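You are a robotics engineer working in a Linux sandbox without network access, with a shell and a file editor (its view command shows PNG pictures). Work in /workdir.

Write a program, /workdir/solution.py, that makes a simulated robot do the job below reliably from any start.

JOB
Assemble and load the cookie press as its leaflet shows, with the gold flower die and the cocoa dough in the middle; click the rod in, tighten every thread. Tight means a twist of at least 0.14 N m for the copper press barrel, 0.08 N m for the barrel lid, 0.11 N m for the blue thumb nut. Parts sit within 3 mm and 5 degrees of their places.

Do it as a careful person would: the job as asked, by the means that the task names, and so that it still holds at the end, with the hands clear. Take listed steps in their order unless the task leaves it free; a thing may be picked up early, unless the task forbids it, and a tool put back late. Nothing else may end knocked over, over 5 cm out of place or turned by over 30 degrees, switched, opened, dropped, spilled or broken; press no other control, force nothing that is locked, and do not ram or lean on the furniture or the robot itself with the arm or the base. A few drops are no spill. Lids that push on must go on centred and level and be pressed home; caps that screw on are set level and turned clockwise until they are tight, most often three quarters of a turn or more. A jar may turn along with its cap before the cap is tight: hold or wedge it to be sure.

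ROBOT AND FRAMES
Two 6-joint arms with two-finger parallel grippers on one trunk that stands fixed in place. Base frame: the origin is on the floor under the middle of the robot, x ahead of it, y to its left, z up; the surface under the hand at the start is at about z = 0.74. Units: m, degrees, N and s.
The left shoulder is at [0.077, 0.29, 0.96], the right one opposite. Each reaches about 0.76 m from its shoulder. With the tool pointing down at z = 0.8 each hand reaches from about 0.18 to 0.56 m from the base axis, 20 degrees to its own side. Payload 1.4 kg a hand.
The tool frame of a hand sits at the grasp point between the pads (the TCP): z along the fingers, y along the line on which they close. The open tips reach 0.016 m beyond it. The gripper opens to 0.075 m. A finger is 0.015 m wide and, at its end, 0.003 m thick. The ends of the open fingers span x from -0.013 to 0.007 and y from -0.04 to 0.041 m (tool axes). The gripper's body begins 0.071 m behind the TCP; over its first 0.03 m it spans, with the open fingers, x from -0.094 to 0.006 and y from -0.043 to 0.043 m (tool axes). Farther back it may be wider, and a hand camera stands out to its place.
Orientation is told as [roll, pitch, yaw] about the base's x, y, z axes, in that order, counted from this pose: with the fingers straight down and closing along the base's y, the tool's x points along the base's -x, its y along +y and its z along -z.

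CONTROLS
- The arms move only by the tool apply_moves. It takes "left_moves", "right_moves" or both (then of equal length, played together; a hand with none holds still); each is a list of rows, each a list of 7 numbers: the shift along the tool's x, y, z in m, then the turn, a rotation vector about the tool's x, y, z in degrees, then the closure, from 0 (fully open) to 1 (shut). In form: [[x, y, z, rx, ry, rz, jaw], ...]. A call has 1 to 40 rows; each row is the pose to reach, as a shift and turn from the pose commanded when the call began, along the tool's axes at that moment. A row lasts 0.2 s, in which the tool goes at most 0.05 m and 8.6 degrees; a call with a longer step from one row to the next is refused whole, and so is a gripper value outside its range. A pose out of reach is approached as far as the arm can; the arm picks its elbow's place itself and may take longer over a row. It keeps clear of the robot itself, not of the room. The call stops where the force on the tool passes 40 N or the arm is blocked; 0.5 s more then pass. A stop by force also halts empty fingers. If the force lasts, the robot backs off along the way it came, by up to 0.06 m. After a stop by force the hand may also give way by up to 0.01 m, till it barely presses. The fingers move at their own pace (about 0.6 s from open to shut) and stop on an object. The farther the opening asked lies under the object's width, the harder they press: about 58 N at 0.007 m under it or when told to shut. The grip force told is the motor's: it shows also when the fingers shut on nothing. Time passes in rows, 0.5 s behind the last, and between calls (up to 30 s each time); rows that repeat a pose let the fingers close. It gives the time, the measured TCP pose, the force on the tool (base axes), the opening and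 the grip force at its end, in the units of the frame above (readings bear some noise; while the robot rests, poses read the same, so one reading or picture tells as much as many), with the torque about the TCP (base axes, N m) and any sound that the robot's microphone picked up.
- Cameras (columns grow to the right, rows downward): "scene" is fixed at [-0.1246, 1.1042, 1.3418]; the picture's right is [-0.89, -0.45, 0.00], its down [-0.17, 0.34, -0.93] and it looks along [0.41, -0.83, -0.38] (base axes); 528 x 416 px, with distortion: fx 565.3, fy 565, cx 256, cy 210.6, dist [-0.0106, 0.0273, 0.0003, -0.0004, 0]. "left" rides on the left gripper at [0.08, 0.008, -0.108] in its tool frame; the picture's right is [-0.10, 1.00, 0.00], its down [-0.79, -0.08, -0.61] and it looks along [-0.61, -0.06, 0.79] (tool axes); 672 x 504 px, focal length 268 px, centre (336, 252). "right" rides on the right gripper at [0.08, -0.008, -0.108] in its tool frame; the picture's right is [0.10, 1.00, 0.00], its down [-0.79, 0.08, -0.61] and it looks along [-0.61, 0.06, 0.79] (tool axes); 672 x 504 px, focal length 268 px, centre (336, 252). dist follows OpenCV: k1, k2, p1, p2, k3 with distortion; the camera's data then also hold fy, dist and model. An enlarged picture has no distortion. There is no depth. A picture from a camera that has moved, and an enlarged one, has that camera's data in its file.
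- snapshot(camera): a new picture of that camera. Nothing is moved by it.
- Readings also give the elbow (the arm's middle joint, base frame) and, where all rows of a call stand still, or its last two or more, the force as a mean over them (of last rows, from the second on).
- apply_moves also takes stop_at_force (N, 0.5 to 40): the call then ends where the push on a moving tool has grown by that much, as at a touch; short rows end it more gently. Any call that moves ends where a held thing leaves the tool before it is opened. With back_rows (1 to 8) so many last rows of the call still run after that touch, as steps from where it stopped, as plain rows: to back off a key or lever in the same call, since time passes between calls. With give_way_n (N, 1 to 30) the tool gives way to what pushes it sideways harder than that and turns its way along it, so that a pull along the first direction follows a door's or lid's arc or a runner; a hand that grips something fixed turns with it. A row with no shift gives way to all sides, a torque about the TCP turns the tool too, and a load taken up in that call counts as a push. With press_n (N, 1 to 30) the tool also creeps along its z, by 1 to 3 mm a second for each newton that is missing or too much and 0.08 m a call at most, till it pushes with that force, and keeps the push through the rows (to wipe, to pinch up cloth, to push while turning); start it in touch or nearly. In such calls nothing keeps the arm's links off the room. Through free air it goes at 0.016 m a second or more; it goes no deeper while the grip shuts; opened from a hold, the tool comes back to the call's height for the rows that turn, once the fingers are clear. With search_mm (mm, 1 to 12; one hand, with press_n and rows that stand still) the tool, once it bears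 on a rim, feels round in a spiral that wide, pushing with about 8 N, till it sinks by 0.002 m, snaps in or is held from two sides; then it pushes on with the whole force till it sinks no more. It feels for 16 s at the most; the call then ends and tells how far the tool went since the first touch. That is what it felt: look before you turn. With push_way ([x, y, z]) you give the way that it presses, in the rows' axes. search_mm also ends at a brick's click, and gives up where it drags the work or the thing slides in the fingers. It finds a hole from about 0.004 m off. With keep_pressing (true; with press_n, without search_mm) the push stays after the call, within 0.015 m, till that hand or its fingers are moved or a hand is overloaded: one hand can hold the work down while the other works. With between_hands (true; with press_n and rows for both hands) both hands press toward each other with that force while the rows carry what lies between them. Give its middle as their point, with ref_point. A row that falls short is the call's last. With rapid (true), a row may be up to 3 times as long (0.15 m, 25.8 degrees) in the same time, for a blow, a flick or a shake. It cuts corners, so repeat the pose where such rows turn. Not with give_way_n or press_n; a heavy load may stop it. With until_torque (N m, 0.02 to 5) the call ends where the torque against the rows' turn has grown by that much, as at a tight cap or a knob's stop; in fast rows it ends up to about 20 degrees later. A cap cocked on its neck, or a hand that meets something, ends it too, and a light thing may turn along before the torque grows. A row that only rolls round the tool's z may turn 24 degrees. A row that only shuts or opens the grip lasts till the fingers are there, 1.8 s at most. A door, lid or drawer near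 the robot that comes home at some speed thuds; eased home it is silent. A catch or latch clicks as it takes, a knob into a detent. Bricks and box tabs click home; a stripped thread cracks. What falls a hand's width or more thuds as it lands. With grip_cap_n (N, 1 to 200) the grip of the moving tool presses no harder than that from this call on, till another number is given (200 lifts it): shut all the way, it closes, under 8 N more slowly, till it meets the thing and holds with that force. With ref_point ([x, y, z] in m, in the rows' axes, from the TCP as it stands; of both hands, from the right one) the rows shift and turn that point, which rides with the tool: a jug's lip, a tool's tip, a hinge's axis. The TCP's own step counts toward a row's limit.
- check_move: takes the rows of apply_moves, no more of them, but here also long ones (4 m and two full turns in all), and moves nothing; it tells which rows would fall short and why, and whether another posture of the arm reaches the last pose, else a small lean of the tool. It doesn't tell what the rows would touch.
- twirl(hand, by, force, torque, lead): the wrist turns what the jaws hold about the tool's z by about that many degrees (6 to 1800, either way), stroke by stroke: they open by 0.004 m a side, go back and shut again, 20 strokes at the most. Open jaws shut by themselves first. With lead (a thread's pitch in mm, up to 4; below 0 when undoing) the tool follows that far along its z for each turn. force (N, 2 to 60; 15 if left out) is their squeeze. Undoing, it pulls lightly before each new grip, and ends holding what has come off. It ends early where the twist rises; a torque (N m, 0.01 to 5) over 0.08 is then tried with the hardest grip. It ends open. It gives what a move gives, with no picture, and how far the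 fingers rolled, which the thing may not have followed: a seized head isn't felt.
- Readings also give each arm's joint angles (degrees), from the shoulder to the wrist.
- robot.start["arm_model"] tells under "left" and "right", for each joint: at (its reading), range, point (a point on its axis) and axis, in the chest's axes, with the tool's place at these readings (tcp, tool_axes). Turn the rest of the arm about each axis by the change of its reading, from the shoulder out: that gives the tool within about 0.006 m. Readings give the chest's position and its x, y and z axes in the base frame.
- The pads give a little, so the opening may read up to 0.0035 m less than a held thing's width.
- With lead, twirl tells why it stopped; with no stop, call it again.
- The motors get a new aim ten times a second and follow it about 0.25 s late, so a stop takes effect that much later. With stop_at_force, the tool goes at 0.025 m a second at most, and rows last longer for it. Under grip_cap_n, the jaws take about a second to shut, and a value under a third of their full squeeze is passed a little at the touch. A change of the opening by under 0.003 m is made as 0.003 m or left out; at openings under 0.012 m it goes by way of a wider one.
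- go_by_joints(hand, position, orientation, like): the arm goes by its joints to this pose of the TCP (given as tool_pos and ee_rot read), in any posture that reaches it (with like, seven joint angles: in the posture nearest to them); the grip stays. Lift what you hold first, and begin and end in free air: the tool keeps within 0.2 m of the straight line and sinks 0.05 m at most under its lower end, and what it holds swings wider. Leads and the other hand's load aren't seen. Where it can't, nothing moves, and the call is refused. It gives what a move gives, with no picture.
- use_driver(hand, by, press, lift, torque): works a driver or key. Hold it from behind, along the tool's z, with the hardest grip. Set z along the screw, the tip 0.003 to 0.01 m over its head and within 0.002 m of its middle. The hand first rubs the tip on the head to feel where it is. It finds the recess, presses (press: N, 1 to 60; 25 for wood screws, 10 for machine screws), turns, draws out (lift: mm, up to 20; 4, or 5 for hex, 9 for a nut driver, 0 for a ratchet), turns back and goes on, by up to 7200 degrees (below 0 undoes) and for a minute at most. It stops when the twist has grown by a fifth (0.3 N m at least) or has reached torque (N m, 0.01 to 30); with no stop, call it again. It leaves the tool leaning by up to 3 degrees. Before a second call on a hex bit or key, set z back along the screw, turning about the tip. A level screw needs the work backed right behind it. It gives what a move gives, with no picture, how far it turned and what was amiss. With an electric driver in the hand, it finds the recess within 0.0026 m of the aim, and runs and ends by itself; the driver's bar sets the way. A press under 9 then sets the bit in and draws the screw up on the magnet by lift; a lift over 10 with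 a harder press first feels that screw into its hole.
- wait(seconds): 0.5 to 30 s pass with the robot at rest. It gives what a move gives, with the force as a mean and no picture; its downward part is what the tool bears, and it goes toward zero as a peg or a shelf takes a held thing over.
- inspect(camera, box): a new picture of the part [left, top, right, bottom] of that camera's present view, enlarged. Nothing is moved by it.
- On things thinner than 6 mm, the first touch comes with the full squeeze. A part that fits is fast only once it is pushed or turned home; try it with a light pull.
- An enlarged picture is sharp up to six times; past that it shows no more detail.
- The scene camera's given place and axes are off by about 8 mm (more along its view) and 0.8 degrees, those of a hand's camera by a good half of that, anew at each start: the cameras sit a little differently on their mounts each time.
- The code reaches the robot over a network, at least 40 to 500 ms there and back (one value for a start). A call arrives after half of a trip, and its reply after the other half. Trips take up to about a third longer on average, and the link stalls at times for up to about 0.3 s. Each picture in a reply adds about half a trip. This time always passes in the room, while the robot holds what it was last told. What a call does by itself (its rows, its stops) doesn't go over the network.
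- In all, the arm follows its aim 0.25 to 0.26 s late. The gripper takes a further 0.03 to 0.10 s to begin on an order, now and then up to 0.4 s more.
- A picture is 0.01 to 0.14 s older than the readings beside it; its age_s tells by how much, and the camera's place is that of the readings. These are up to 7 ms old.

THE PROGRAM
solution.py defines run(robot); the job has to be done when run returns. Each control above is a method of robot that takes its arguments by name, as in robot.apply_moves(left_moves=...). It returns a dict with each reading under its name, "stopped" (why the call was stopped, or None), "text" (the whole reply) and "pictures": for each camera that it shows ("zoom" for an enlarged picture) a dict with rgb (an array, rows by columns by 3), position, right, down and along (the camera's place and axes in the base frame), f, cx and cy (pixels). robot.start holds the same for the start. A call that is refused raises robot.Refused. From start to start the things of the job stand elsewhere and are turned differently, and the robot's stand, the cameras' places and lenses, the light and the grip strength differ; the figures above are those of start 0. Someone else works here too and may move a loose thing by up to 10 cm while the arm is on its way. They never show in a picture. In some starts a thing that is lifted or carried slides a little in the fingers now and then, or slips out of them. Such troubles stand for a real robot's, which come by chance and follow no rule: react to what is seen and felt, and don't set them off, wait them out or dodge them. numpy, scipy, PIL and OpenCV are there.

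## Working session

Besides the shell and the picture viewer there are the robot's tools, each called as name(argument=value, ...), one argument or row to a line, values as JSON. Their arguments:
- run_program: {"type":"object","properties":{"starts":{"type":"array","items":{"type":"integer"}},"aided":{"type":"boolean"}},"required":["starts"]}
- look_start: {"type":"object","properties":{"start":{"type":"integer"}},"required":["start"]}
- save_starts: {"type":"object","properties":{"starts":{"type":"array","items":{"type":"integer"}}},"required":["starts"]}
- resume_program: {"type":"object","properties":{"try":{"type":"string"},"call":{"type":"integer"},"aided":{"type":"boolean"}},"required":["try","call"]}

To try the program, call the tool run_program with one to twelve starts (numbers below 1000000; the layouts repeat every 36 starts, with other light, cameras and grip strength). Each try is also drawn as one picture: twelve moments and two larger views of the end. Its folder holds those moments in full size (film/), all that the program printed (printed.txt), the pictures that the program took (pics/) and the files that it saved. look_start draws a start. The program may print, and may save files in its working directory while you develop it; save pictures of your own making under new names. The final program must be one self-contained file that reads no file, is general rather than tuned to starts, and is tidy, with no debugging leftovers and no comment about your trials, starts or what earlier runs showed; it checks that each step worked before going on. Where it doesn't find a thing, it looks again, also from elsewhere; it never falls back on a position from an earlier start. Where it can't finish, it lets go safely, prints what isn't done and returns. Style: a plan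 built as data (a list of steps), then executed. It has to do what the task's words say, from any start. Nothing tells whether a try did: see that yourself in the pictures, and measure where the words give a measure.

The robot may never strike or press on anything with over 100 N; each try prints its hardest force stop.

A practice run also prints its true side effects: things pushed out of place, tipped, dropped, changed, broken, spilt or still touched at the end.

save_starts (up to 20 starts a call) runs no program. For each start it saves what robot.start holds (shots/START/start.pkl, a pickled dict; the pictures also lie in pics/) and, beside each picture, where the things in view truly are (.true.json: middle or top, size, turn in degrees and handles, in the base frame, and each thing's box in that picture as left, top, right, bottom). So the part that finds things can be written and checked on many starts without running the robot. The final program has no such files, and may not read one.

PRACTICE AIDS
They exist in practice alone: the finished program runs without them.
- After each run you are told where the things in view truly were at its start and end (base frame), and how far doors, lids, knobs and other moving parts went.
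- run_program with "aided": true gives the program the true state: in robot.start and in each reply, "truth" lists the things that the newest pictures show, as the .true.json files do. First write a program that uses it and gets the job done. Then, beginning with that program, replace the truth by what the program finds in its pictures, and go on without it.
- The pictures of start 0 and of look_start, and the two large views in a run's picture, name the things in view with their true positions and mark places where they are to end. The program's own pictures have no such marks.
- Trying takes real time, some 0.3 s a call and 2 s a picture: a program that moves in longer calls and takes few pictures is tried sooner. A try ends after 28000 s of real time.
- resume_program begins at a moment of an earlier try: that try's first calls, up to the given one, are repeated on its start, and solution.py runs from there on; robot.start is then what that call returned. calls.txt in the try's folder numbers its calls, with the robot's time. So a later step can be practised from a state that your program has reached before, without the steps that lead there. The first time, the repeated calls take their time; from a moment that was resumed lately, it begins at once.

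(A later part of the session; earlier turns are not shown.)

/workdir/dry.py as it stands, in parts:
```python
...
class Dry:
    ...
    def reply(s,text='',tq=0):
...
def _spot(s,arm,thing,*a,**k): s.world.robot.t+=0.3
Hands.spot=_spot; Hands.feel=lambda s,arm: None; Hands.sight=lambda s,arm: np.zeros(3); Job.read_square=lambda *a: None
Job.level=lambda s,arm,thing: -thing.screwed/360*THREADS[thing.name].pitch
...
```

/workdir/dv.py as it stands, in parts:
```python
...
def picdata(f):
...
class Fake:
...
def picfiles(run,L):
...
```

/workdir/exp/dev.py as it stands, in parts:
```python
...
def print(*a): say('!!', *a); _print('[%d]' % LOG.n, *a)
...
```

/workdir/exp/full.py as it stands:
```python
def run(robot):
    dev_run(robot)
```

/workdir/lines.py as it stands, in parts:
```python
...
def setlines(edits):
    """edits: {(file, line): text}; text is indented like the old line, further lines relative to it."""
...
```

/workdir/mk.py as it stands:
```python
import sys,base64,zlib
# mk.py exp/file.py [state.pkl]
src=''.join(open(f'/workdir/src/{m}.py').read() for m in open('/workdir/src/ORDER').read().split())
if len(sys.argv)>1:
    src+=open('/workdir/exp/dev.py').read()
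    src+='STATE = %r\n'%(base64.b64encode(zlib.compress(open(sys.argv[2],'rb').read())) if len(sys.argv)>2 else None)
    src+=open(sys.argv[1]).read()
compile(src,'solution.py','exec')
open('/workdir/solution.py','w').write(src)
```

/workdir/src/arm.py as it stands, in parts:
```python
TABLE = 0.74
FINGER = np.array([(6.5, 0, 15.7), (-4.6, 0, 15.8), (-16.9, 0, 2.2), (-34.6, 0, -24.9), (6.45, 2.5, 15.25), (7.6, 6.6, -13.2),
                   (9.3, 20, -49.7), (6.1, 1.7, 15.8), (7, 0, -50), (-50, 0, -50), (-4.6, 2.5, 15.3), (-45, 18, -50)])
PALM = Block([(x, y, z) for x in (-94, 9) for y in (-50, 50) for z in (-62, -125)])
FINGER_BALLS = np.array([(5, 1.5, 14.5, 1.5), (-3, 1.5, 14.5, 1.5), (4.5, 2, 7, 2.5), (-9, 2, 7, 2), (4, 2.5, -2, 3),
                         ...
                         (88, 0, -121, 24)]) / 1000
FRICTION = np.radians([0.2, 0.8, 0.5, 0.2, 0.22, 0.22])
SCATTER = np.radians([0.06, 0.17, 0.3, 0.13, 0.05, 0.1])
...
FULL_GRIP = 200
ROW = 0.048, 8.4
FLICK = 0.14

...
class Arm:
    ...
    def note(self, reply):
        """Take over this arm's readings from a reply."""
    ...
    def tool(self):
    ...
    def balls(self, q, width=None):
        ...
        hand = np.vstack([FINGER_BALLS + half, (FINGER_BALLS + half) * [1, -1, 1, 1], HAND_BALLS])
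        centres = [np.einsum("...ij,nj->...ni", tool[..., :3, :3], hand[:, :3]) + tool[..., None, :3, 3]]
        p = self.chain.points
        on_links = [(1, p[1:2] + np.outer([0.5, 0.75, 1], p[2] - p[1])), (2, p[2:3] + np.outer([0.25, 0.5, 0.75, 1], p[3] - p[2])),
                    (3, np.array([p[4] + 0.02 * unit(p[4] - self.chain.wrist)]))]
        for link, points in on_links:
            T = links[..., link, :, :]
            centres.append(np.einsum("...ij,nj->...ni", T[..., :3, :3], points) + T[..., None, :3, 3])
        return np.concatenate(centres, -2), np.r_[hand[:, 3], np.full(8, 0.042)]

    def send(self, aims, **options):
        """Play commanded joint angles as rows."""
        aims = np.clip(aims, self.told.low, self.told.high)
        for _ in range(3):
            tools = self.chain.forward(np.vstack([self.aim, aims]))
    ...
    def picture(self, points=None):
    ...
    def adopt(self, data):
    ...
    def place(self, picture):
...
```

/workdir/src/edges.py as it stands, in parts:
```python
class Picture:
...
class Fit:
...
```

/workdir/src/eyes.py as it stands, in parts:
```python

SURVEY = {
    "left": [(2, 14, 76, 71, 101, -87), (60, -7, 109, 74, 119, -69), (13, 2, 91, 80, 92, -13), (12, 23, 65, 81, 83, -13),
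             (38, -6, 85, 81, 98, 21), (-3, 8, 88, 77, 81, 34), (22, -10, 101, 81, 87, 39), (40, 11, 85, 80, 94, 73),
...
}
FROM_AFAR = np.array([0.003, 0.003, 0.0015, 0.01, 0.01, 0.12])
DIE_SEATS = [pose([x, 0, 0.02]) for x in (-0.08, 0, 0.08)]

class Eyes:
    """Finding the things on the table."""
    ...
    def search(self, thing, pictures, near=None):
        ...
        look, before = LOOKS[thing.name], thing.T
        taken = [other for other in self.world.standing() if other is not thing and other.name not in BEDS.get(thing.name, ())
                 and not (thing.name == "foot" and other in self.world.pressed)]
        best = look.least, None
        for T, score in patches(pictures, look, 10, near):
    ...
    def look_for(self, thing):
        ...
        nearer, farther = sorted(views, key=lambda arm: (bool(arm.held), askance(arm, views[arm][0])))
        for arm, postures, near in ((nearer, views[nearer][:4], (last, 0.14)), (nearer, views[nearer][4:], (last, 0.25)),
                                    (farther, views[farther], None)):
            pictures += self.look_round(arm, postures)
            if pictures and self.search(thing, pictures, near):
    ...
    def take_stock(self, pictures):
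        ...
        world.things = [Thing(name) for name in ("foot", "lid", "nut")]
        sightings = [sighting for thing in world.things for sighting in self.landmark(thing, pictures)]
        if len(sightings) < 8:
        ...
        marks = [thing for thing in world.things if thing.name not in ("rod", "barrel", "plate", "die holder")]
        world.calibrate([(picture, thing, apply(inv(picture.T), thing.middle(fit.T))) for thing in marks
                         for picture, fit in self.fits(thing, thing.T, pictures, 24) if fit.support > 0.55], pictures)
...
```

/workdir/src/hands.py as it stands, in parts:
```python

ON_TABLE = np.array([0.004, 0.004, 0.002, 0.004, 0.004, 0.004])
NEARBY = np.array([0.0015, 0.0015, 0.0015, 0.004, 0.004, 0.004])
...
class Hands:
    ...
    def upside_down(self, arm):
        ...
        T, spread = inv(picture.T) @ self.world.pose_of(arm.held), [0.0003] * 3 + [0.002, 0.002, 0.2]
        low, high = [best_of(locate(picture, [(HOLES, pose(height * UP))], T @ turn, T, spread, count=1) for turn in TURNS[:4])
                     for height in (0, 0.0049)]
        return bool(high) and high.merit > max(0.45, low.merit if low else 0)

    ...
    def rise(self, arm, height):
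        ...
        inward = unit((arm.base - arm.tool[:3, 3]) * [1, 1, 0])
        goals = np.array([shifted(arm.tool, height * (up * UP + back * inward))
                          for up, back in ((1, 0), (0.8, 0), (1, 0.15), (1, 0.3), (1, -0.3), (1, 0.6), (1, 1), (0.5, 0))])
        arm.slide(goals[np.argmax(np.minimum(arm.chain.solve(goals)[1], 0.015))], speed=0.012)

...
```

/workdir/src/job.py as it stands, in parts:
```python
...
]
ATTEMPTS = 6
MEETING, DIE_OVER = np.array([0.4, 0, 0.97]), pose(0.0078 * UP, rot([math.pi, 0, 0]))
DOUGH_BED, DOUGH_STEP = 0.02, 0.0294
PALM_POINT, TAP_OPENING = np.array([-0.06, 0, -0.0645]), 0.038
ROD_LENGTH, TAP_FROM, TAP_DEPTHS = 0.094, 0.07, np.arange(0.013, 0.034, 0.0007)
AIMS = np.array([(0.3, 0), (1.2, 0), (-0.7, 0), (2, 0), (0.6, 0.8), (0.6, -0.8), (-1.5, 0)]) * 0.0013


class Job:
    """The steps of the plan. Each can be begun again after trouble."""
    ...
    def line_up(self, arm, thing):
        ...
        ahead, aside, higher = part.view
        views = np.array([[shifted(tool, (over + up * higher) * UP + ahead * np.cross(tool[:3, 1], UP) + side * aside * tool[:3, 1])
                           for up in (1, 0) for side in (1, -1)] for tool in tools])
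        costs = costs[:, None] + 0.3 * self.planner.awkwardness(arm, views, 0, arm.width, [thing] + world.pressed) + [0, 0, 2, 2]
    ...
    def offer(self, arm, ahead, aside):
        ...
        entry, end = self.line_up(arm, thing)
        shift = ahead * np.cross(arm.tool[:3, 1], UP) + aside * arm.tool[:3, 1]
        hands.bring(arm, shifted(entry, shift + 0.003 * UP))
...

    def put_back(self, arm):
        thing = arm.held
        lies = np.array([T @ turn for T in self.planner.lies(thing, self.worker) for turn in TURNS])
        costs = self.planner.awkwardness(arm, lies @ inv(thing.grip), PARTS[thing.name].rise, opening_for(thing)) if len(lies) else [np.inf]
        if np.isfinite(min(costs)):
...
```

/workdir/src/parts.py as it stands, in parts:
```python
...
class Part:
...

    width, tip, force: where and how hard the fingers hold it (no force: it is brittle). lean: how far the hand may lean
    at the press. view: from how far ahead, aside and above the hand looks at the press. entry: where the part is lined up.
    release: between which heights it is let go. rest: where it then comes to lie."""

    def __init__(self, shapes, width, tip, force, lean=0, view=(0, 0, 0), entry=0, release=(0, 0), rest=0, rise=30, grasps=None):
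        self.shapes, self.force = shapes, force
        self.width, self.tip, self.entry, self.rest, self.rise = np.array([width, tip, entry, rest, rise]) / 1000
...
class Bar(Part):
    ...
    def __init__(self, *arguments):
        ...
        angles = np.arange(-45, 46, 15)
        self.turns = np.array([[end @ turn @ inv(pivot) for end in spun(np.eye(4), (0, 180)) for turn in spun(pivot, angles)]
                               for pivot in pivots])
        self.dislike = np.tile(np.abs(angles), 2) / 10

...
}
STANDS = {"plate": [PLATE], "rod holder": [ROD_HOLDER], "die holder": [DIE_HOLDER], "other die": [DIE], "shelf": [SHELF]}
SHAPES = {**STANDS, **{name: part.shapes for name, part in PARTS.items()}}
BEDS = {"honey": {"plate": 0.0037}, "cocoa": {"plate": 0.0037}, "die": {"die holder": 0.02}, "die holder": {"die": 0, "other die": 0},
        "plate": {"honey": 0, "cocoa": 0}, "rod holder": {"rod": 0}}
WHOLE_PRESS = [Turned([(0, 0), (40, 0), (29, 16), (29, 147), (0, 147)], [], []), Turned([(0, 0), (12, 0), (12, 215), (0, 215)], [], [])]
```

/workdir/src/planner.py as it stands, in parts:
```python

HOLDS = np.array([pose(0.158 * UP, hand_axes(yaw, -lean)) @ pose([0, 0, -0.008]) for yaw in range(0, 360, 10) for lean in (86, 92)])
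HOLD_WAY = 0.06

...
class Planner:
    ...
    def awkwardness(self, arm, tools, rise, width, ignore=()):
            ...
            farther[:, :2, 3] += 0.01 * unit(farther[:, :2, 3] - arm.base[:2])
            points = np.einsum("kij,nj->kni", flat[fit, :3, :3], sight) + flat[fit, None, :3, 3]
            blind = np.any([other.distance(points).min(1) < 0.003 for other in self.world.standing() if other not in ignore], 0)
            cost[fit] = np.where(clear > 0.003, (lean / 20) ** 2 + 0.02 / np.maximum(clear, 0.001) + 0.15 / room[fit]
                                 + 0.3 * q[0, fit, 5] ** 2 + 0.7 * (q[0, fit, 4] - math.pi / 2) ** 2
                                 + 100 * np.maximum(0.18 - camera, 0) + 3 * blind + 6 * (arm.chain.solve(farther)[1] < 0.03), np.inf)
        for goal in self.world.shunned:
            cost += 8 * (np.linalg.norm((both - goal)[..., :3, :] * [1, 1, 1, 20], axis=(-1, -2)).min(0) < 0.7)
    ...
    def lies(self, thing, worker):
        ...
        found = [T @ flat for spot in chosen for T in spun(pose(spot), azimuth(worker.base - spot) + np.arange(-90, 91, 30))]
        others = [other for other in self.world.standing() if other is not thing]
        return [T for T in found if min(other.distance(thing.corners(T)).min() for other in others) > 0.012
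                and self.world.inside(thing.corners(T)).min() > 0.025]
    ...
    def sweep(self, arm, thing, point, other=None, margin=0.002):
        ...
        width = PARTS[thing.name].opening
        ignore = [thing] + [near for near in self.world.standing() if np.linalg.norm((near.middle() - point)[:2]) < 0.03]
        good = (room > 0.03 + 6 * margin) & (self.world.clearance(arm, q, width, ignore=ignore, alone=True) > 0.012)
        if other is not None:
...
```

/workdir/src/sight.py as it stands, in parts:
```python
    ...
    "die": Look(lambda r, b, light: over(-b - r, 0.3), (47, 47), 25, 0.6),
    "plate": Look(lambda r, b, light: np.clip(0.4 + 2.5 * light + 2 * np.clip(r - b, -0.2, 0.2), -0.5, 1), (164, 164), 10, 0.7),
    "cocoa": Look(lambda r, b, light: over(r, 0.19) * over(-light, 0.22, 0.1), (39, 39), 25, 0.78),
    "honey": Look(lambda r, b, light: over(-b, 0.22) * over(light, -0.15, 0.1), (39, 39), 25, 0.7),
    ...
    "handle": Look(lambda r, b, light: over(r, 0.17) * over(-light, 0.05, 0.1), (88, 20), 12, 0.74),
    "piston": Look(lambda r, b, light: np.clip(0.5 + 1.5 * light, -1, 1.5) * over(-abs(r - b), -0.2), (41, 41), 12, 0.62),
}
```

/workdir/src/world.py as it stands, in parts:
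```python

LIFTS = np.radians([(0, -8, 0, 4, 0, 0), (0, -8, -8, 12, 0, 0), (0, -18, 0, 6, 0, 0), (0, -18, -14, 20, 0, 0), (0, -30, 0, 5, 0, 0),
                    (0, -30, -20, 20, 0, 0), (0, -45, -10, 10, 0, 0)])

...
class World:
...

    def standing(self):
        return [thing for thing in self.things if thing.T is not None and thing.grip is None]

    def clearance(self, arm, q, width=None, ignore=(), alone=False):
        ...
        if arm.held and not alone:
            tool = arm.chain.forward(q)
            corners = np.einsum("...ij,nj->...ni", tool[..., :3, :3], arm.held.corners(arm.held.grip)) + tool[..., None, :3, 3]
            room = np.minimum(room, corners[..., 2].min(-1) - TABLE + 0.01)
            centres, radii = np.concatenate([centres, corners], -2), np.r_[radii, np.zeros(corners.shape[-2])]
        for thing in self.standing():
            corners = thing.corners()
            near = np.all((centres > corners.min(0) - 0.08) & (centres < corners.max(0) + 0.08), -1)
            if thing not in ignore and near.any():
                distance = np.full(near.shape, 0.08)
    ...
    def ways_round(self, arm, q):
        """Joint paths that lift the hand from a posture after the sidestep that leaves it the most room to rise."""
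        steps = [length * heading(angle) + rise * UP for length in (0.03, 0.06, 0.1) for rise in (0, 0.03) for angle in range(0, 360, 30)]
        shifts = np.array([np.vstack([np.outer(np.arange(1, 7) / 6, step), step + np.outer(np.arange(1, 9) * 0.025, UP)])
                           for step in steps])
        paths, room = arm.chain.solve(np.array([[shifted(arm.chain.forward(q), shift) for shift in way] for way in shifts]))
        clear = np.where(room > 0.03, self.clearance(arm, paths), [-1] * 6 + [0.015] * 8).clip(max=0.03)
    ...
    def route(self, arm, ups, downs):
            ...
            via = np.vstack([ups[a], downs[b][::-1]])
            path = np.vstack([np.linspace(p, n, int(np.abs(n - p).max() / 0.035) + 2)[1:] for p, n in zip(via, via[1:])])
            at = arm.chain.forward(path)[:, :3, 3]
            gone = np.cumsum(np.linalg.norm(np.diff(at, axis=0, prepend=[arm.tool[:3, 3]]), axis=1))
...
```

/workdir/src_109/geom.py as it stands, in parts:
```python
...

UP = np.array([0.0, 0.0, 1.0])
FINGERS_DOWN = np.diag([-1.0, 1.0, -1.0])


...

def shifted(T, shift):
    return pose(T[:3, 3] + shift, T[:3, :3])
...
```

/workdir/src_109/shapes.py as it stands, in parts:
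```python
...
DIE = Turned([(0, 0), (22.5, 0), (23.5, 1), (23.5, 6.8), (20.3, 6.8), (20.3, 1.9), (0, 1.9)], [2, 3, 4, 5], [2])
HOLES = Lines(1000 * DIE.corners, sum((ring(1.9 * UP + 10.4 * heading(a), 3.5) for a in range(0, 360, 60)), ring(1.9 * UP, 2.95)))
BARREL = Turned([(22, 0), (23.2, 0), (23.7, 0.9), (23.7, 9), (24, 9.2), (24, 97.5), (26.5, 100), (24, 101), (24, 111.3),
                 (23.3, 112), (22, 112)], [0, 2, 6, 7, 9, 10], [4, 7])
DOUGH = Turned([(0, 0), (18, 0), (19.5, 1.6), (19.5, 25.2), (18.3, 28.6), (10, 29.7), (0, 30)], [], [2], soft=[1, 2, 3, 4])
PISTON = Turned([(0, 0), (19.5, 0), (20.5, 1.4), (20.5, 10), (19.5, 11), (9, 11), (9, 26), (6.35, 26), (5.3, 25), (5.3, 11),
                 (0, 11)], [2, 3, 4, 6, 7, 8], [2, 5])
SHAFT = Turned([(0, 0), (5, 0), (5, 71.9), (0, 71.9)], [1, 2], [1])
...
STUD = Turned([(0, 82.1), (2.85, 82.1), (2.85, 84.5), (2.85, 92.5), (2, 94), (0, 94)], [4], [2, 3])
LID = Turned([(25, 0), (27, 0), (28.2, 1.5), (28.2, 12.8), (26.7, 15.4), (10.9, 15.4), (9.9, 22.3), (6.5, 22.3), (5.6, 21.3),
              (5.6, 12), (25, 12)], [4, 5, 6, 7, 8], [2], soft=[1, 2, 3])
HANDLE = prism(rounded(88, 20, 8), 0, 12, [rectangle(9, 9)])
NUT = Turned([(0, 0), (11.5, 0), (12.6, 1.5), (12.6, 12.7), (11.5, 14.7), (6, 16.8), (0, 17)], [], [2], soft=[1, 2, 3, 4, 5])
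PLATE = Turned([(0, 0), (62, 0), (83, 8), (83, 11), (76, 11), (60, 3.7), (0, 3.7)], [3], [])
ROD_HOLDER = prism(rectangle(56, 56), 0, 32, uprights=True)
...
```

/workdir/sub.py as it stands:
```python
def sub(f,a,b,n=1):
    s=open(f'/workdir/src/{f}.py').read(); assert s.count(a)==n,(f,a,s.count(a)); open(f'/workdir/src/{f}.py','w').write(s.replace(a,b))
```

```bash
cd /workdir && sed -i 's/^Hands.spot=_spot;/Hands.upside_down=lambda s,arm: False; Hands.spot=_spot;/' dry.py && rm -rf src_a && cp -r src src_a && cat > e1.py <<'E'
from lines import setlines
from sub import sub
q='"""'
setlines({
('arm',42):'chest = pose(start["chest position"], np.array(start["chest axes"]).T)\nself.chain = self.told = Chain(start["arm_model"][side], chest)',
('arm',62):'short = self.side + " hand out of reach" in reply["text"]\nself.stopped = reply["stopped"] or ("out of reach" if short else None)',
('arm',75):'fingers = [(finger, tool @ pose([0, s * self.width / 2, 0])) for finger, s in zip(self.fingers, (-1, 1))]\nreturn fingers + [(PALM, tool)]',
('arm',85):'on_links = [(1, p[1:2] + np.outer([0.5, 0.75, 1], p[2] - p[1])),\n            (2, p[2:3] + np.outer([0.25, 0.5, 0.75, 1], p[3] - p[2])),',
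('arm',97):'counts = [int(max(np.divide(gap(a, b), ROW)) / longer) + 1 for a, b in zip(tools, tools[1:])]',
('arm',98):'starts = np.vstack([self.aim, aims])\naims = np.vstack([np.linspace(a, b, n + 1)[1:] for a, b, n in zip(starts, aims, counts)])',
('arm',117):'position, orientation = T[:3, 3].tolist(), rpy(T[:3, :3]).tolist()\nself.note(self.robot.go_by_joints(hand=self.side, position=position, orientation=orientation))',
('arm',129):'turn_speed = min(0.4 if options.get("rapid") else 0.14 if steady else 0.1, 5 * speed)\nrows = np.r_[0, np.cumsum(np.maximum(shift / speed, turn / turn_speed) + 1e-9)]',
('arm',175):'shift, turn = apply(goal, point) - apply(tool, point), rotvec(goal[:3, :3] @ tool[:3, :3].T)\nreturn np.r_[shift * [1, 1, rise], 0.04 * turn]',
('arm',205):'aims = np.array([shifted(bottom, share * FLICK * UP) for share in (1, 0.75, 0.5, 0.25, 0, 1)])\npath = self.chain.solve(aims)[0]',
('arm',304):'edges = (0, 1), (1, 2), (2, 3), (4, 5), (5, 6)\nlines = [(0.9 * v[a] + 0.1 * v[b], 0.1 * v[a] + 0.9 * v[b]) for a, b in edges]',
('edges',163):'levels = [(plan, bottom), (plan, top)] + [(mark, top) for mark in marks]\nloops = [np.c_[loop, np.full(len(loop), z)] for loop, z in levels]',
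('edges',229):'nudged = [picture.project(seen + 1e-4 * axis * s) - pixels for axis, s in zip(frame[:3, :3].T, spread)]\nmotion = np.stack(nudged, -1) / 1e-4',
('edges',282):'length = 3.0 * len(owner) * seen[:, 2].mean() / picture.f\nfits.append(Fit(placed(x)[0], support, length, np.sum((x / spread) ** 2)))',
('eyes',52):'return [sighting(picture, thing, fit) for (picture, fit, _), ok in zip(found, agreed) if ok]',
('eyes',70):'agreed = shifted(turned(guess, turn * UP, thing.middle(guess)), shift * [1, 1, 0])\nreturn np.mean([fit.merit for fit in found]), agreed',
('eyes',75):'taken = [other for other in self.world.standing()\n         if other is not thing and other.name not in BEDS.get(thing.name, ())',
('eyes',118):'for name in STOCK:',
('eyes',159):'cells = np.int32((thing.corners()[:, :2] - GRID[0, 0]) / CELL)\ncv2.fillConvexPoly(known, cv2.convexHull(cells[:, ::-1].copy()), 1)',
('eyes',160):'unknown = cv2.dilate(known, np.ones((7, 7))) == 0\nrest = unknown & (share < 0.3) & (weight > 0.05) & (self.world.inside(GRID) > 0.006)',
('eyes',165):'base = np.c_[plan, np.zeros(len(plan))]\ncorners = np.vstack([base, base + [0.55 * height, 0, height]])',
('hands',40):'widened = spread * [wider, wider, 1, 1, 1, 1]\nfits += [self.world.find(picture, thing, widened, guess=guess) for guess in guesses]',
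('job',56):'unused = (thing for thing in self.world.things if thing.name == name and thing not in self.world.pressed)\nself.part = self.part or next(unused)',
('job',63):'at_start = self.world.robot.start["pictures"][arm.side]\nif arm.mount is arm.told_mount and not arm.find_mount(arm.adopt(at_start)):',
('job',118):'direct = last or move.cost < 7 or thing.name == "rod"\naside = Move(np.inf) if direct else planner.detour(thing, self.worker, ends)',
('job',150):'looking = self.planner.awkwardness(arm, views, 0, arm.width, [thing] + world.pressed)\ncosts = costs[:, None] + 0.3 * looking + [0, 0, 2, 2]',
('job',168):'x, y, _ = apply(base.T, (part.release[0] + (base is target) * level) * UP)\nend = pose([x, y, self.foot.T[2, 3] + part.release[0]], axes)',
('job',245):'costs = self.planner.awkwardness(arm, pose(self.foot.T[:3, 3]) @ tools, 0.03, 0, [die, self.foot])\ntool = tools[costs.argmin()]',
('job',262):'guesses = foot.T, arm.tool @ inv(before) @ foot.T\nfits = [hands.find_press(picture, T, NEARBY * [0.8, 0.8, 0.6, 3, 3, 1]) for T in guesses]',
('job',271):'doughs = sum(PARTS[other.name].force is None for other in self.world.pressed)\nreturn PARTS[thing.name].rest or DOUGH_BED + DOUGH_STEP * doughs',
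('job',277):'height = (self.world.top() + 0.035) * UP\ntools = np.array([pose(axis + (0.08 - aside) * heading(yaw) + height, hand_axes(yaw, -lean))',
('job',301):'play, lean = (0.008, 9) if brittle else (0.0045, 4.5)\nif abs(at[2, 3] - height) < play and np.linalg.norm(at[:2, 3]) < 0.004 and tilt(at) < lean:',
('job',318):'x, y, _ = apply(rod.T, ROD_LENGTH * UP)\ntouch = pose([x, y, self.foot.T[2, 3] + PARTS[name].rest + ROD_LENGTH], tools[costs.argmin(), :3, :3])',
('job',432):'load = arm.held.corners(world.pose_of(arm.held))[:, 2] if arm.held else []\nlow = min([apply(arm.tool, [0, 0, 0.016])[2], *load])',
('job',458):'if not len(lies):\n    return\ncosts = self.planner.awkwardness(arm, lies @ inv(thing.grip), PARTS[thing.name].rise, opening_for(thing))',
('parts',41):'def __init__(self, shapes, width, tip, force, lean=0, view=(0, 0, 0), entry=0, release=(0, 0), rest=0, rise=30,\n             grasps=None):',
('parts',78):'self.pitch, self.seat, self.turns = pitch / 1000, seat / 1000, turns\nself.force, self.push, self.twist = force, push, twist',
('parts',99):'STANDS = {"plate": [PLATE], "rod holder": [ROD_HOLDER], "die holder": [DIE_HOLDER], "other die": [DIE],\n          "shelf": [SHELF]}',
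('parts',103):'WHOLE_PRESS = [Turned([(0, 0), (40, 0), (29, 16), (29, 147), (0, 147)], [], []),\n               Turned([(0, 0), (12, 0), (12, 215), (0, 215)], [], [])]',
('planner',3):'HOLDS = np.array([pose(0.158 * UP, hand_axes(yaw, -lean)) @ pose([0, 0, -0.008])\n                  for yaw in range(0, 360, 10) for lean in (86, 92)])',
('planner',41):'blind = np.any([other.distance(points).min(1) < 0.003 for other in self.world.standing(ignore)], 0)',
('planner',94):'yaws = np.arange(-90, 91, 30)\nfound = [T @ flat for spot in chosen for T in spun(pose(spot), azimuth(worker.base - spot) + yaws)]',
('planner',113):'corners = thing.corners() + ways[:, None]\nroom = np.min([other.distance(corners).min(1) for other in self.world.standing(ignore)], 0)',
('planner',124):'ignore = [thing] + [near for near in self.world.standing()\n                    if np.linalg.norm((near.middle() - point)[:2]) < 0.03]',
('planner',143):'bent = 0.7 * (q[0, k, 4] - math.pi / 2) ** 2\ncosts[k] = 80 / len(strokes) + 0.15 / room[:, k].min() + 0.01 / clear + bent',
('planner',161):'fitting = self.awkwardness(arm, ends, 0.02, 0.02, world.things[-1:]).min(1)\ncost = cost + fitting - 4 * (arm is not worker)',
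('planner',177):'cost = (((far[0] - 0.3) / 0.035) ** 2 + (np.maximum(0.54 - far[1], 0) / 0.03) ** 2\n        + (np.maximum(far[1] - 0.68, 0) / 0.03) ** 2)',
('planner',179):'ranked += [(own + more, own, worker, spot) for own, more, spot in zip(cost, crowd, spots) if own < 12]',
('planner',180):'workers = {entry[2] for entry in ranked}\nunhindered = {(thing, arm): self.reach(thing, arm, parts) for thing in parts for arm in workers}',
('planner',187):'setting = spun(pose(spot), SPINS) @ PARTS["foot"].grasps[1]\ncost += 0.3 * self.awkwardness(worker, setting, 0.03, 0.073, loose + [foot]).min()',
('planner',191):'hindered = reach > unhindered[thing, worker] + 5 or thing.distance(spot + 0.005 * UP) < 0.062\nif thing in loose and hindered:',
('shapes',22):'HOLES = Lines(1000 * DIE.corners,\n              sum((ring(1.9 * UP + 10.4 * heading(a), 3.5) for a in range(0, 360, 60)), ring(1.9 * UP, 2.95)))',
('shapes',25):'DOUGH = Turned([(0, 0), (18, 0), (19.5, 1.6), (19.5, 25.2), (18.3, 28.6), (10, 29.7), (0, 30)],\n               [], [2], soft=[1, 2, 3, 4])',
('shapes',34):'NUT = Turned([(0, 0), (11.5, 0), (12.6, 1.5), (12.6, 12.7), (11.5, 14.7), (6, 16.8), (0, 17)],\n             [], [2], soft=[1, 2, 3, 4, 5])',
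('sight',96):'"plate": Look(lambda r, b, light: np.clip(0.4 + 2.5 * light + 2 * np.clip(r - b, -0.2, 0.2), -0.5, 1),\n              (164, 164), 10, 0.7),',
('sight',102):'"piston": Look(lambda r, b, light: np.clip(0.5 + 1.5 * light, -1, 1.5) * over(-abs(r - b), -0.2),\n               (41, 41), 12, 0.62),',
('world',83):q+'Least distance of the arm from all else for each posture in q; alone omits its load and the other arm.'+q,
('world',86):'over_table = (centres[..., 2] - radii - TABLE + 0.006).min(-1)\nroom = np.minimum(over_table, (self.shelf.distance(centres[..., :-8, :]) - guard).min(-1))',
('world',91):'corners = carried(tool, arm.held.corners(arm.held.grip))',
('world',112):'straight = np.array([shifted(arm.chain.forward(q), height * UP) for height in np.arange(1, 9) * 0.03])\npath, room = arm.chain.solve(straight)',
('world',118):'steps = [length * heading(angle) + rise * UP\n         for length in (0.03, 0.06, 0.1) for rise in (0, 0.03) for angle in range(0, 360, 30)]',
('world',121):'tool = arm.chain.forward(q)\npaths, room = arm.chain.solve(np.array([[shifted(tool, shift) for shift in way] for way in shifts]))',
('world',131):'path = np.vstack([np.linspace(p, n, int(np.abs(n - p).max() / 0.035) + 2)[1:]\n                  for p, n in zip(via, via[1:])])',
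('world',194):'left_out = [solid for solid in thing.solids(back @ guess) if only and solid[0] not in only]\ncovers = self.covers(picture, thing) + left_out',
('world',220):'ways = places[which[side == k]] - T[:, :3, 3]\nmiss[side == k] = np.einsum("nji,nj->ni", T[:, :3, :3], ways) - seen[side == k]',
})
sub('arm','''        aims = np.clip(aims, self.told.low, self.told.high)
''','''        aims, longer = np.clip(aims, self.told.low, self.told.high), 3 if options.get("rapid") else 1
''')
sub('arm',''', (6.45, 2.5, 15.25), (7.6, 6.6, -13.2),
                   (9.3, 20, -49.7), (6.1, 1.7, 15.8), (7, 0, -50), (-50, 0, -50), (-4.6, 2.5, 15.3), (-45, 18, -50)])''',''', (6.45, 2.5, 15.25),
                   (7.6, 6.6, -13.2), (9.3, 20, -49.7), (6.1, 1.7, 15.8), (7, 0, -50), (-50, 0, -50),
                   (-4.6, 2.5, 15.3), (-45, 18, -50)])''')
sub('geom','''def shifted(T, shift):''','''def carried(poses, points):
    """The points in each of an array of poses."""
    return np.einsum("...ij,nj->...ni", poses[..., :3, :3], points) + poses[..., None, :3, 3]


def shifted(T, shift):''')
sub('arm','[np.einsum("...ij,nj->...ni", tool[..., :3, :3], hand[:, :3]) + tool[..., None, :3, 3]]','[carried(tool, hand[:, :3])]')
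sub('arm','''        for link, points in on_links:
            T = links[..., link, :, :]
            centres.append(np.einsum("...ij,nj->...ni", T[..., :3, :3], points) + T[..., None, :3, 3])
''','''        centres += [carried(links[..., link, :, :], points) for link, points in on_links]
''')
sub('planner','np.einsum("kij,nj->kni", flat[fit, :3, :3], sight) + flat[fit, None, :3, 3]','carried(flat[fit], sight)')
sub('planner','''            cost[fit] = np.where(clear > 0.003, (lean / 20) ** 2 + 0.02 / np.maximum(clear, 0.001) + 0.15 / room[fit]
                                 + 0.3 * q[0, fit, 5] ** 2 + 0.7 * (q[0, fit, 4] - math.pi / 2) ** 2
                                 + 100 * np.maximum(0.18 - camera, 0) + 3 * blind + 6 * (arm.chain.solve(farther)[1] < 0.03), np.inf)
''','''            tight = 0.02 / np.maximum(clear, 0.001) + 0.15 / room[fit] + 6 * (arm.chain.solve(farther)[1] < 0.03)
            bent = (lean / 20) ** 2 + 0.3 * q[0, fit, 5] ** 2 + 0.7 * (q[0, fit, 4] - math.pi / 2) ** 2
            cost[fit] = np.where(clear > 0.003, tight + bent + 100 * np.maximum(0.18 - camera, 0) + 3 * blind, np.inf)
''')
sub('planner','''        others = [other for other in self.world.standing() if other is not thing]
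''','''        others = self.world.standing([thing])
''')
sub('world','''    def standing(self):
        return [thing for thing in self.things if thing.T is not None and thing.grip is None]
''','''    def standing(self, ignore=()):
        return [thing for thing in self.things if thing.T is not None and thing.grip is None and thing not in ignore]
''')
sub('world','''        for thing in self.standing():
            corners = thing.corners()''','''        for thing in self.standing(ignore):
            corners = thing.corners()''')
sub('world','if thing not in ignore and near.any():','if near.any():')
sub('world','''        shifts = np.array([np.vstack([np.outer(np.arange(1, 7) / 6, step), step + np.outer(np.arange(1, 9) * 0.025, UP)])
                           for step in steps])
''','''        up = np.outer(np.arange(1, 9) * 0.025, UP)
        shifts = np.array([np.vstack([np.outer(np.arange(1, 7) / 6, step), step + up]) for step in steps])
''')
sub('world',''', (0, -18, -14, 20, 0, 0), (0, -30, 0, 5, 0, 0),
                    (0, -30, -20''',''', (0, -18, -14, 20, 0, 0),
                    (0, -30, 0, 5, 0, 0), (0, -30, -20''')
s=open('src/eyes.py').read()
a,b=s.index('SURVEY = {'),s.index('FROM_AFAR =')
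ns={}; exec(s[a:b],ns)
t='SURVEY = {\n'
for k,v in ns['SURVEY'].items():
    pad=' '*(len(k)+9)
    t+=f'    "{k}": ['+(',\n'+pad).join(', '.join(map(str,v[i:i+3])) for i in range(0,12,3))+'],\n'
t+='}\nSTOCK = ["die holder", "plate", "cocoa", "honey", "honey", "foot", "lid", "nut", "barrel", "rod holder", "handle",\n         "piston"]\n'
open('src/eyes.py','w').write(s[:a]+t+s[b:])
sub('eyes','''class Eyes:''','''def sighting(picture, thing, fit):
    return picture, thing, apply(inv(picture.T), thing.middle(fit.T))


class Eyes:''')
sub('eyes','[sighting for thing in world.things for sighting in self.landmark(thing, pictures)]','[seen for thing in world.things for seen in self.landmark(thing, pictures)]')
sub('eyes','world.calibrate([(picture, thing, apply(inv(picture.T), thing.middle(fit.T))) for thing in marks','world.calibrate([sighting(picture, thing, fit) for thing in marks')
sub('eyes','''        for arm, postures, near in ((nearer, views[nearer][:4], (last, 0.14)), (nearer, views[nearer][4:], (last, 0.25)),
''','''        for arm, postures, near in ((nearer, views[nearer][:4], (last, 0.14)),
                                    (nearer, views[nearer][4:], (last, 0.25)),
''')
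sub('eyes','''        taken = [other for other in self.world.standing()
                 if other is not thing and other.name not in BEDS.get(thing.name, ())
''','''        taken = [other for other in self.world.standing([thing]) if other.name not in BEDS.get(thing.name, ())
''')
sub('hands','''        low, high = [best_of(locate(picture, [(HOLES, pose(height * UP))], T @ turn, T, spread, count=1) for turn in TURNS[:4])
                     for height in (0, 0.0049)]
''','''        low, high = [best_of(locate(picture, [(HOLES, at)], T @ turn, T, spread, count=1) for turn in TURNS[:4])
                     for at in (np.eye(4), pose(0.0049 * UP))]
''')
sub('hands','''        goals = np.array([shifted(arm.tool, height * (up * UP + back * inward))
                          for up, back in ((1, 0), (0.8, 0), (1, 0.15), (1, 0.3), (1, -0.3), (1, 0.6), (1, 1), (0.5, 0))])
''','''        slopes = (1, 0), (0.8, 0), (1, 0.15), (1, 0.3), (1, -0.3), (1, 0.6), (1, 1), (0.5, 0)
        goals = np.array([shifted(arm.tool, height * (up * UP + back * inward)) for up, back in slopes])
''')
sub('job','''        views = np.array([[shifted(tool, (over + up * higher) * UP + ahead * np.cross(tool[:3, 1], UP) + side * aside * tool[:3, 1])
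''','''        views = np.array([[shifted(tool, (over + up * higher) * UP + across(tool, ahead, side * aside))
''')
sub('job','shift = ahead * np.cross(arm.tool[:3, 1], UP) + aside * arm.tool[:3, 1]','shift = across(arm.tool, ahead, aside)')
sub('job','''class Job:''','''def across(tool, ahead, aside):
    """A level shift: square to the line on which the fingers close, and along it."""
    return ahead * np.cross(tool[:3, 1], UP) + aside * tool[:3, 1]


class Job:''')
sub('parts','''    width, tip, force: where and how hard the fingers hold it (no force: it is brittle). lean: how far the hand may lean
    at the press. view: from how far ahead, aside and above the hand looks at the press. entry: where the part is lined up.
    release: between which heights it is let go. rest: where it then comes to lie."""''','''    width, tip, force: where and how hard the fingers hold it (no force: it is brittle).
    lean: how far the hand may lean at the press.
    view: from how far ahead, aside and above the hand looks at the press.
    entry, release, rest: where the part is lined up, between which heights it is let go, and where it comes to lie.
    rise: how far it is lifted to be clear of its place."""''')
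sub('parts','''        self.turns = np.array([[end @ turn @ inv(pivot) for end in spun(np.eye(4), (0, 180)) for turn in spun(pivot, angles)]
                               for pivot in pivots])
''','''        ends = spun(np.eye(4), (0, 180))
        self.turns = np.array([[end @ turn @ inv(at) for end in ends for turn in spun(at, angles)] for at in pivots])
''')
sub('parts',''', "die holder": {"die": 0, "other die": 0},
        "plate":''',''',
        "die holder": {"die": 0, "other die": 0}, "plate":''')
sub('shapes',''', (5.3, 25), (5.3, 11),
                 (0, 11)]''',''',
                 (5.3, 25), (5.3, 11), (0, 11)]''')
sub('shapes',''', (6.5, 22.3), (5.6, 21.3),
              (5.6, 12)''',''', (6.5, 22.3),
              (5.6, 21.3), (5.6, 12)''')
E
python3 e1.py && python3 mk.py && awk 'length>120 {print FILENAME":"FNR": "$0}' src/*.py; python3 unused.py; cat sub.py | wc -l; sed -n 2p dv.py | cut -c1-80; ls t*.py | xargs grep -l take_stock
```

```text
unused: ['run', 'survey', 'insert', 'click', 'screw']
blue {'light'}
wooden {'light'}
outline {'eye'}
hides {'eye'}
no doc: ['outline', 'hides', 'put_back', 'errors']
long: [('locate', 36), ('calibrate', 37), ('take_stock', 31), ('choose_site', 36), ('line_up', 32)]
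2
for _m in open('/workdir/src/ORDER').read().split(): exec(compile(open(f'/workdi
t32.py
t34.py
t52.py
t53.py
t54.py
```

```bash
cd /workdir && cat > e1.py <<'E'
from sub import sub
def head(f,title):
    s=open(f'src/{f}.py').read(); assert s.startswith('\n\n'),f
    line='# --- '+title+' '; line+='-'*(120-len(line))
    gap='\n\n\n' if s[2:].startswith(('class ','def ')) else '\n\n'
    open(f'src/{f}.py','w').write('\n\n'+line+gap+s[2:])
for f,t in dict(edges='Fitting shapes to the edges in a picture',shapes='The shapes of the things, in mm',arm='One arm',
                parts='How each part is handled',sight='Finding things by their colour',world='The table and what stands on it',
                eyes='Surveying and searching',planner='Choosing arms, grasps and places',hands='Handling a part',job='The job').items(): head(f,t)
s=open('src/geom.py').read()
doc='''"""Assemble and load the cookie press.

PLAN, near the end, lists the steps. The hands' cameras survey the table, which also calibrates the arms. Each part is
then found by fitting its known shape to a close picture, measured again in the fingers, lined up over the press by
sight, and checked where it has come to lie. Poses are 4 x 4 matrices in the base frame, and lengths are in m unless
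told otherwise.
"""
'''
line='# --- Poses and kinematics '; line+='-'*(120-len(line))
s=s.replace('\nUP = np.array','\n'+line+'\n\nUP = np.array',1)
open('src/geom.py','w').write(doc+s)
sub('arm','FINGER = np.array','# The hand in its tool frame: solids that hide things from its camera, and balls (x, y, z, radius) that cover it.\nFINGER = np.array')
sub('arm','FRICTION = np.radians','# For each joint: how far it trails its aim, how unevenly it starts, the least move worth making, and N m per radian.\nFRICTION = np.radians')
sub('arm','ROW = 0.048, 8.4\nFLICK = 0.14','ROW = 0.048, 8.4  # The longest shift and turn of a row.\nFLICK = 0.14')
sub('parts','BEDS = {','# What may overlap what, seen from above, and how high above the table it then stands.\nBEDS = {')
sub('eyes','SURVEY = {','# Joint angles from which the cameras between them see the whole table.\nSURVEY = {')
sub('planner','HOLDS = np.array','# Tool poses, counted from the foot, in which a hand holds the rod from the side.\nHOLDS = np.array')
sub('hands','ON_TABLE = np.array','# How far a thing may be from where it is expected: along and about three axes.\nON_TABLE = np.array')
sub('world','LIFTS = np.radians','# Changes of the joint angles that raise the hand.\nLIFTS = np.radians')
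sub('job','''ATTEMPTS = 6
MEETING, DIE_OVER = np.array([0.4, 0, 0.97]), pose(0.0078 * UP, rot([math.pi, 0, 0]))
DOUGH_BED, DOUGH_STEP = 0.02, 0.0294
PALM_POINT, TAP_OPENING = np.array([-0.06, 0, -0.0645]), 0.038
ROD_LENGTH, TAP_FROM, TAP_DEPTHS = 0.094, 0.07, np.arange(0.013, 0.034, 0.0007)
AIMS = np''','''ATTEMPTS = 6
DOUGH_BED, DOUGH_STEP, ROD_LENGTH = 0.02, 0.0294, 0.094
# Where the hands meet to turn a die over, and the die's pose when turned over.
MEETING, DIE_OVER = np.array([0.4, 0, 0.97]), pose(0.0078 * UP, rot([math.pi, 0, 0]))
# The point of the palm that taps the rod, the jaws' opening meanwhile, its height before and how deep it is aimed.
PALM_POINT, TAP_OPENING, TAP_FROM = np.array([-0.06, 0, -0.0645]), 0.038, 0.07
TAP_DEPTHS = np.arange(0.013, 0.034, 0.0007)
# How far ahead and aside a part is aimed, one after the other, until it goes in.
AIMS = np''')
sub('job','''    def put_back(self, arm):
''','''    def put_back(self, arm):
        """Put the held part down on a free spot, if the hand can reach one."""
''')
sub('job','''if len(lies) else [np.inf]''','',0)
E
python3 e1.py && python3 mk.py && awk 'length>120 {print FILENAME":"FNR": "$0}' src/*.py
sed -i "2s|.*|_S=os.environ.get('SRC','src')\nfor _m in open(f'/workdir/{_S}/ORDER').read().split(): exec(compile(open(f'/workdir/{_S}/{_m}.py').read(),f'/workdir/{_S}/{_m}.py','exec'))|" dv.py
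cat > t93.py <<'E'
from dv import *
run='runs/'+sys.argv[1]; F=Fake(run); job=Job(F); W=job.world; pf=picfiles(run,F.L)
for arm in W.arms: arm.find_mount(arm.adopt(F.start['pictures'][arm.side]))
pics=[]
for n,name,args,r in F.L:
    if name=='snapshot' and n<=50: pics.append(getattr(W,args['camera']).adopt(picdata(pf[n])))
print(len(pics),job.eyes.take_stock(pics))
for t in W.things: print(t.name,(t.middle()*1000).round(2))
print(W.left.errors*1000,W.right.errors*1000)
E
(SRC=src_109 python3 t93.py 106_start95 > /tmp/a.txt; SRC=src_109 python3 dry.py 1 5 14 22 29 | sed 's/ [0-9]*s / /' >> /tmp/a.txt) & (python3 t93.py 106_start95 > /tmp/b.txt;  python3 dry.py 1 5 14 22 29 | sed 's/ [0-9]*s / /' >> /tmp/b.txt); wait; diff /tmp/a.txt /tmp/b.txt && echo same; head -3 /tmp/b.txt; tail -5 /tmp/b.txt
```

```text
25c25
< 22 904 1309 foo:L0/2 l@0.37,0.24 die:L0/3 bar:L2/18 bar:L49/13 <235> hon:L10/4 coc:L0/3 hon:L10/4 pis:L0/2 rod:L0/2 lid:L10/3 <245> han:R20/9 han:L10/3 nut:L10/3 <135> 
---
> 22 904 1311 foo:L0/2 l@0.37,0.24 die:L0/3 bar:L2/18 bar:L49/13 <235> hon:L10/4 coc:L0/3 hon:L10/4 pis:L0/2 rod:L0/2 lid:L10/3 <245> han:R20/9 han:L10/3 nut:L10/3 <135> 
24 []
die holder [482.04 463.88 746.  ]
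die [481.68 462.85 763.4 ]
1 933 1368 foo:L45/13 l@0.37,0.17 die:L0/3 bar:L35/22 bar:L39/15 <235> hon:R0/6 hon:L0/2 coc:L20/5 hon:R0/6 hon:L0/2 pis:L10/2 rod:R34/8 lid:L10/3 <245> han:L10/4 nut:L10/3 <135> 
5 906 1323 foo:R20/7 foo:L0/2 l@0.31,0.35 die:L0/3 bar:L38/13 <235> hon:L27/7 coc:L10/4 hon:L27/7 pis:L0/2 rod:L20/4 lid:L10/4 <255> han:L34/10 han:L0/3 nut:R10/9 nut:L0/3 <150> 
14 900 1332 foo:L0/2 l@0.34,0.16 die:L0/3 bar:R38/15 <235> hon:R27/7 coc:L0/5 hon:L27/7 pis:L0/2 rod:R27/6 lid:L10/3 <245> han:R0/8 han:L10/3 nut:L10/3 <130> 
22 904 1311 foo:L0/2 l@0.37,0.24 die:L0/3 bar:L2/18 bar:L49/13 <235> hon:L10/4 coc:L0/3 hon:L10/4 pis:L0/2 rod:L0/2 lid:L10/3 <245> han:R20/9 han:L10/3 nut:L10/3 <135> 
29 885 1276 lid:L0/6 foo:L0/2 l@0.36,0.25 die:L0/3 bar:L48/13 <235> hon:L10/3 coc:L0/3 hon:L10/3 pis:L0/2 rod:L27/5 lid:L10/3 <245> han:L10/4 nut:R0/8 nut:L10/3 <160> 
```

```bash
cd /workdir && rm -rf src_110 && cp -r src src_110 && python3 mk.py exp/full.py
```

```text
(no output)
```

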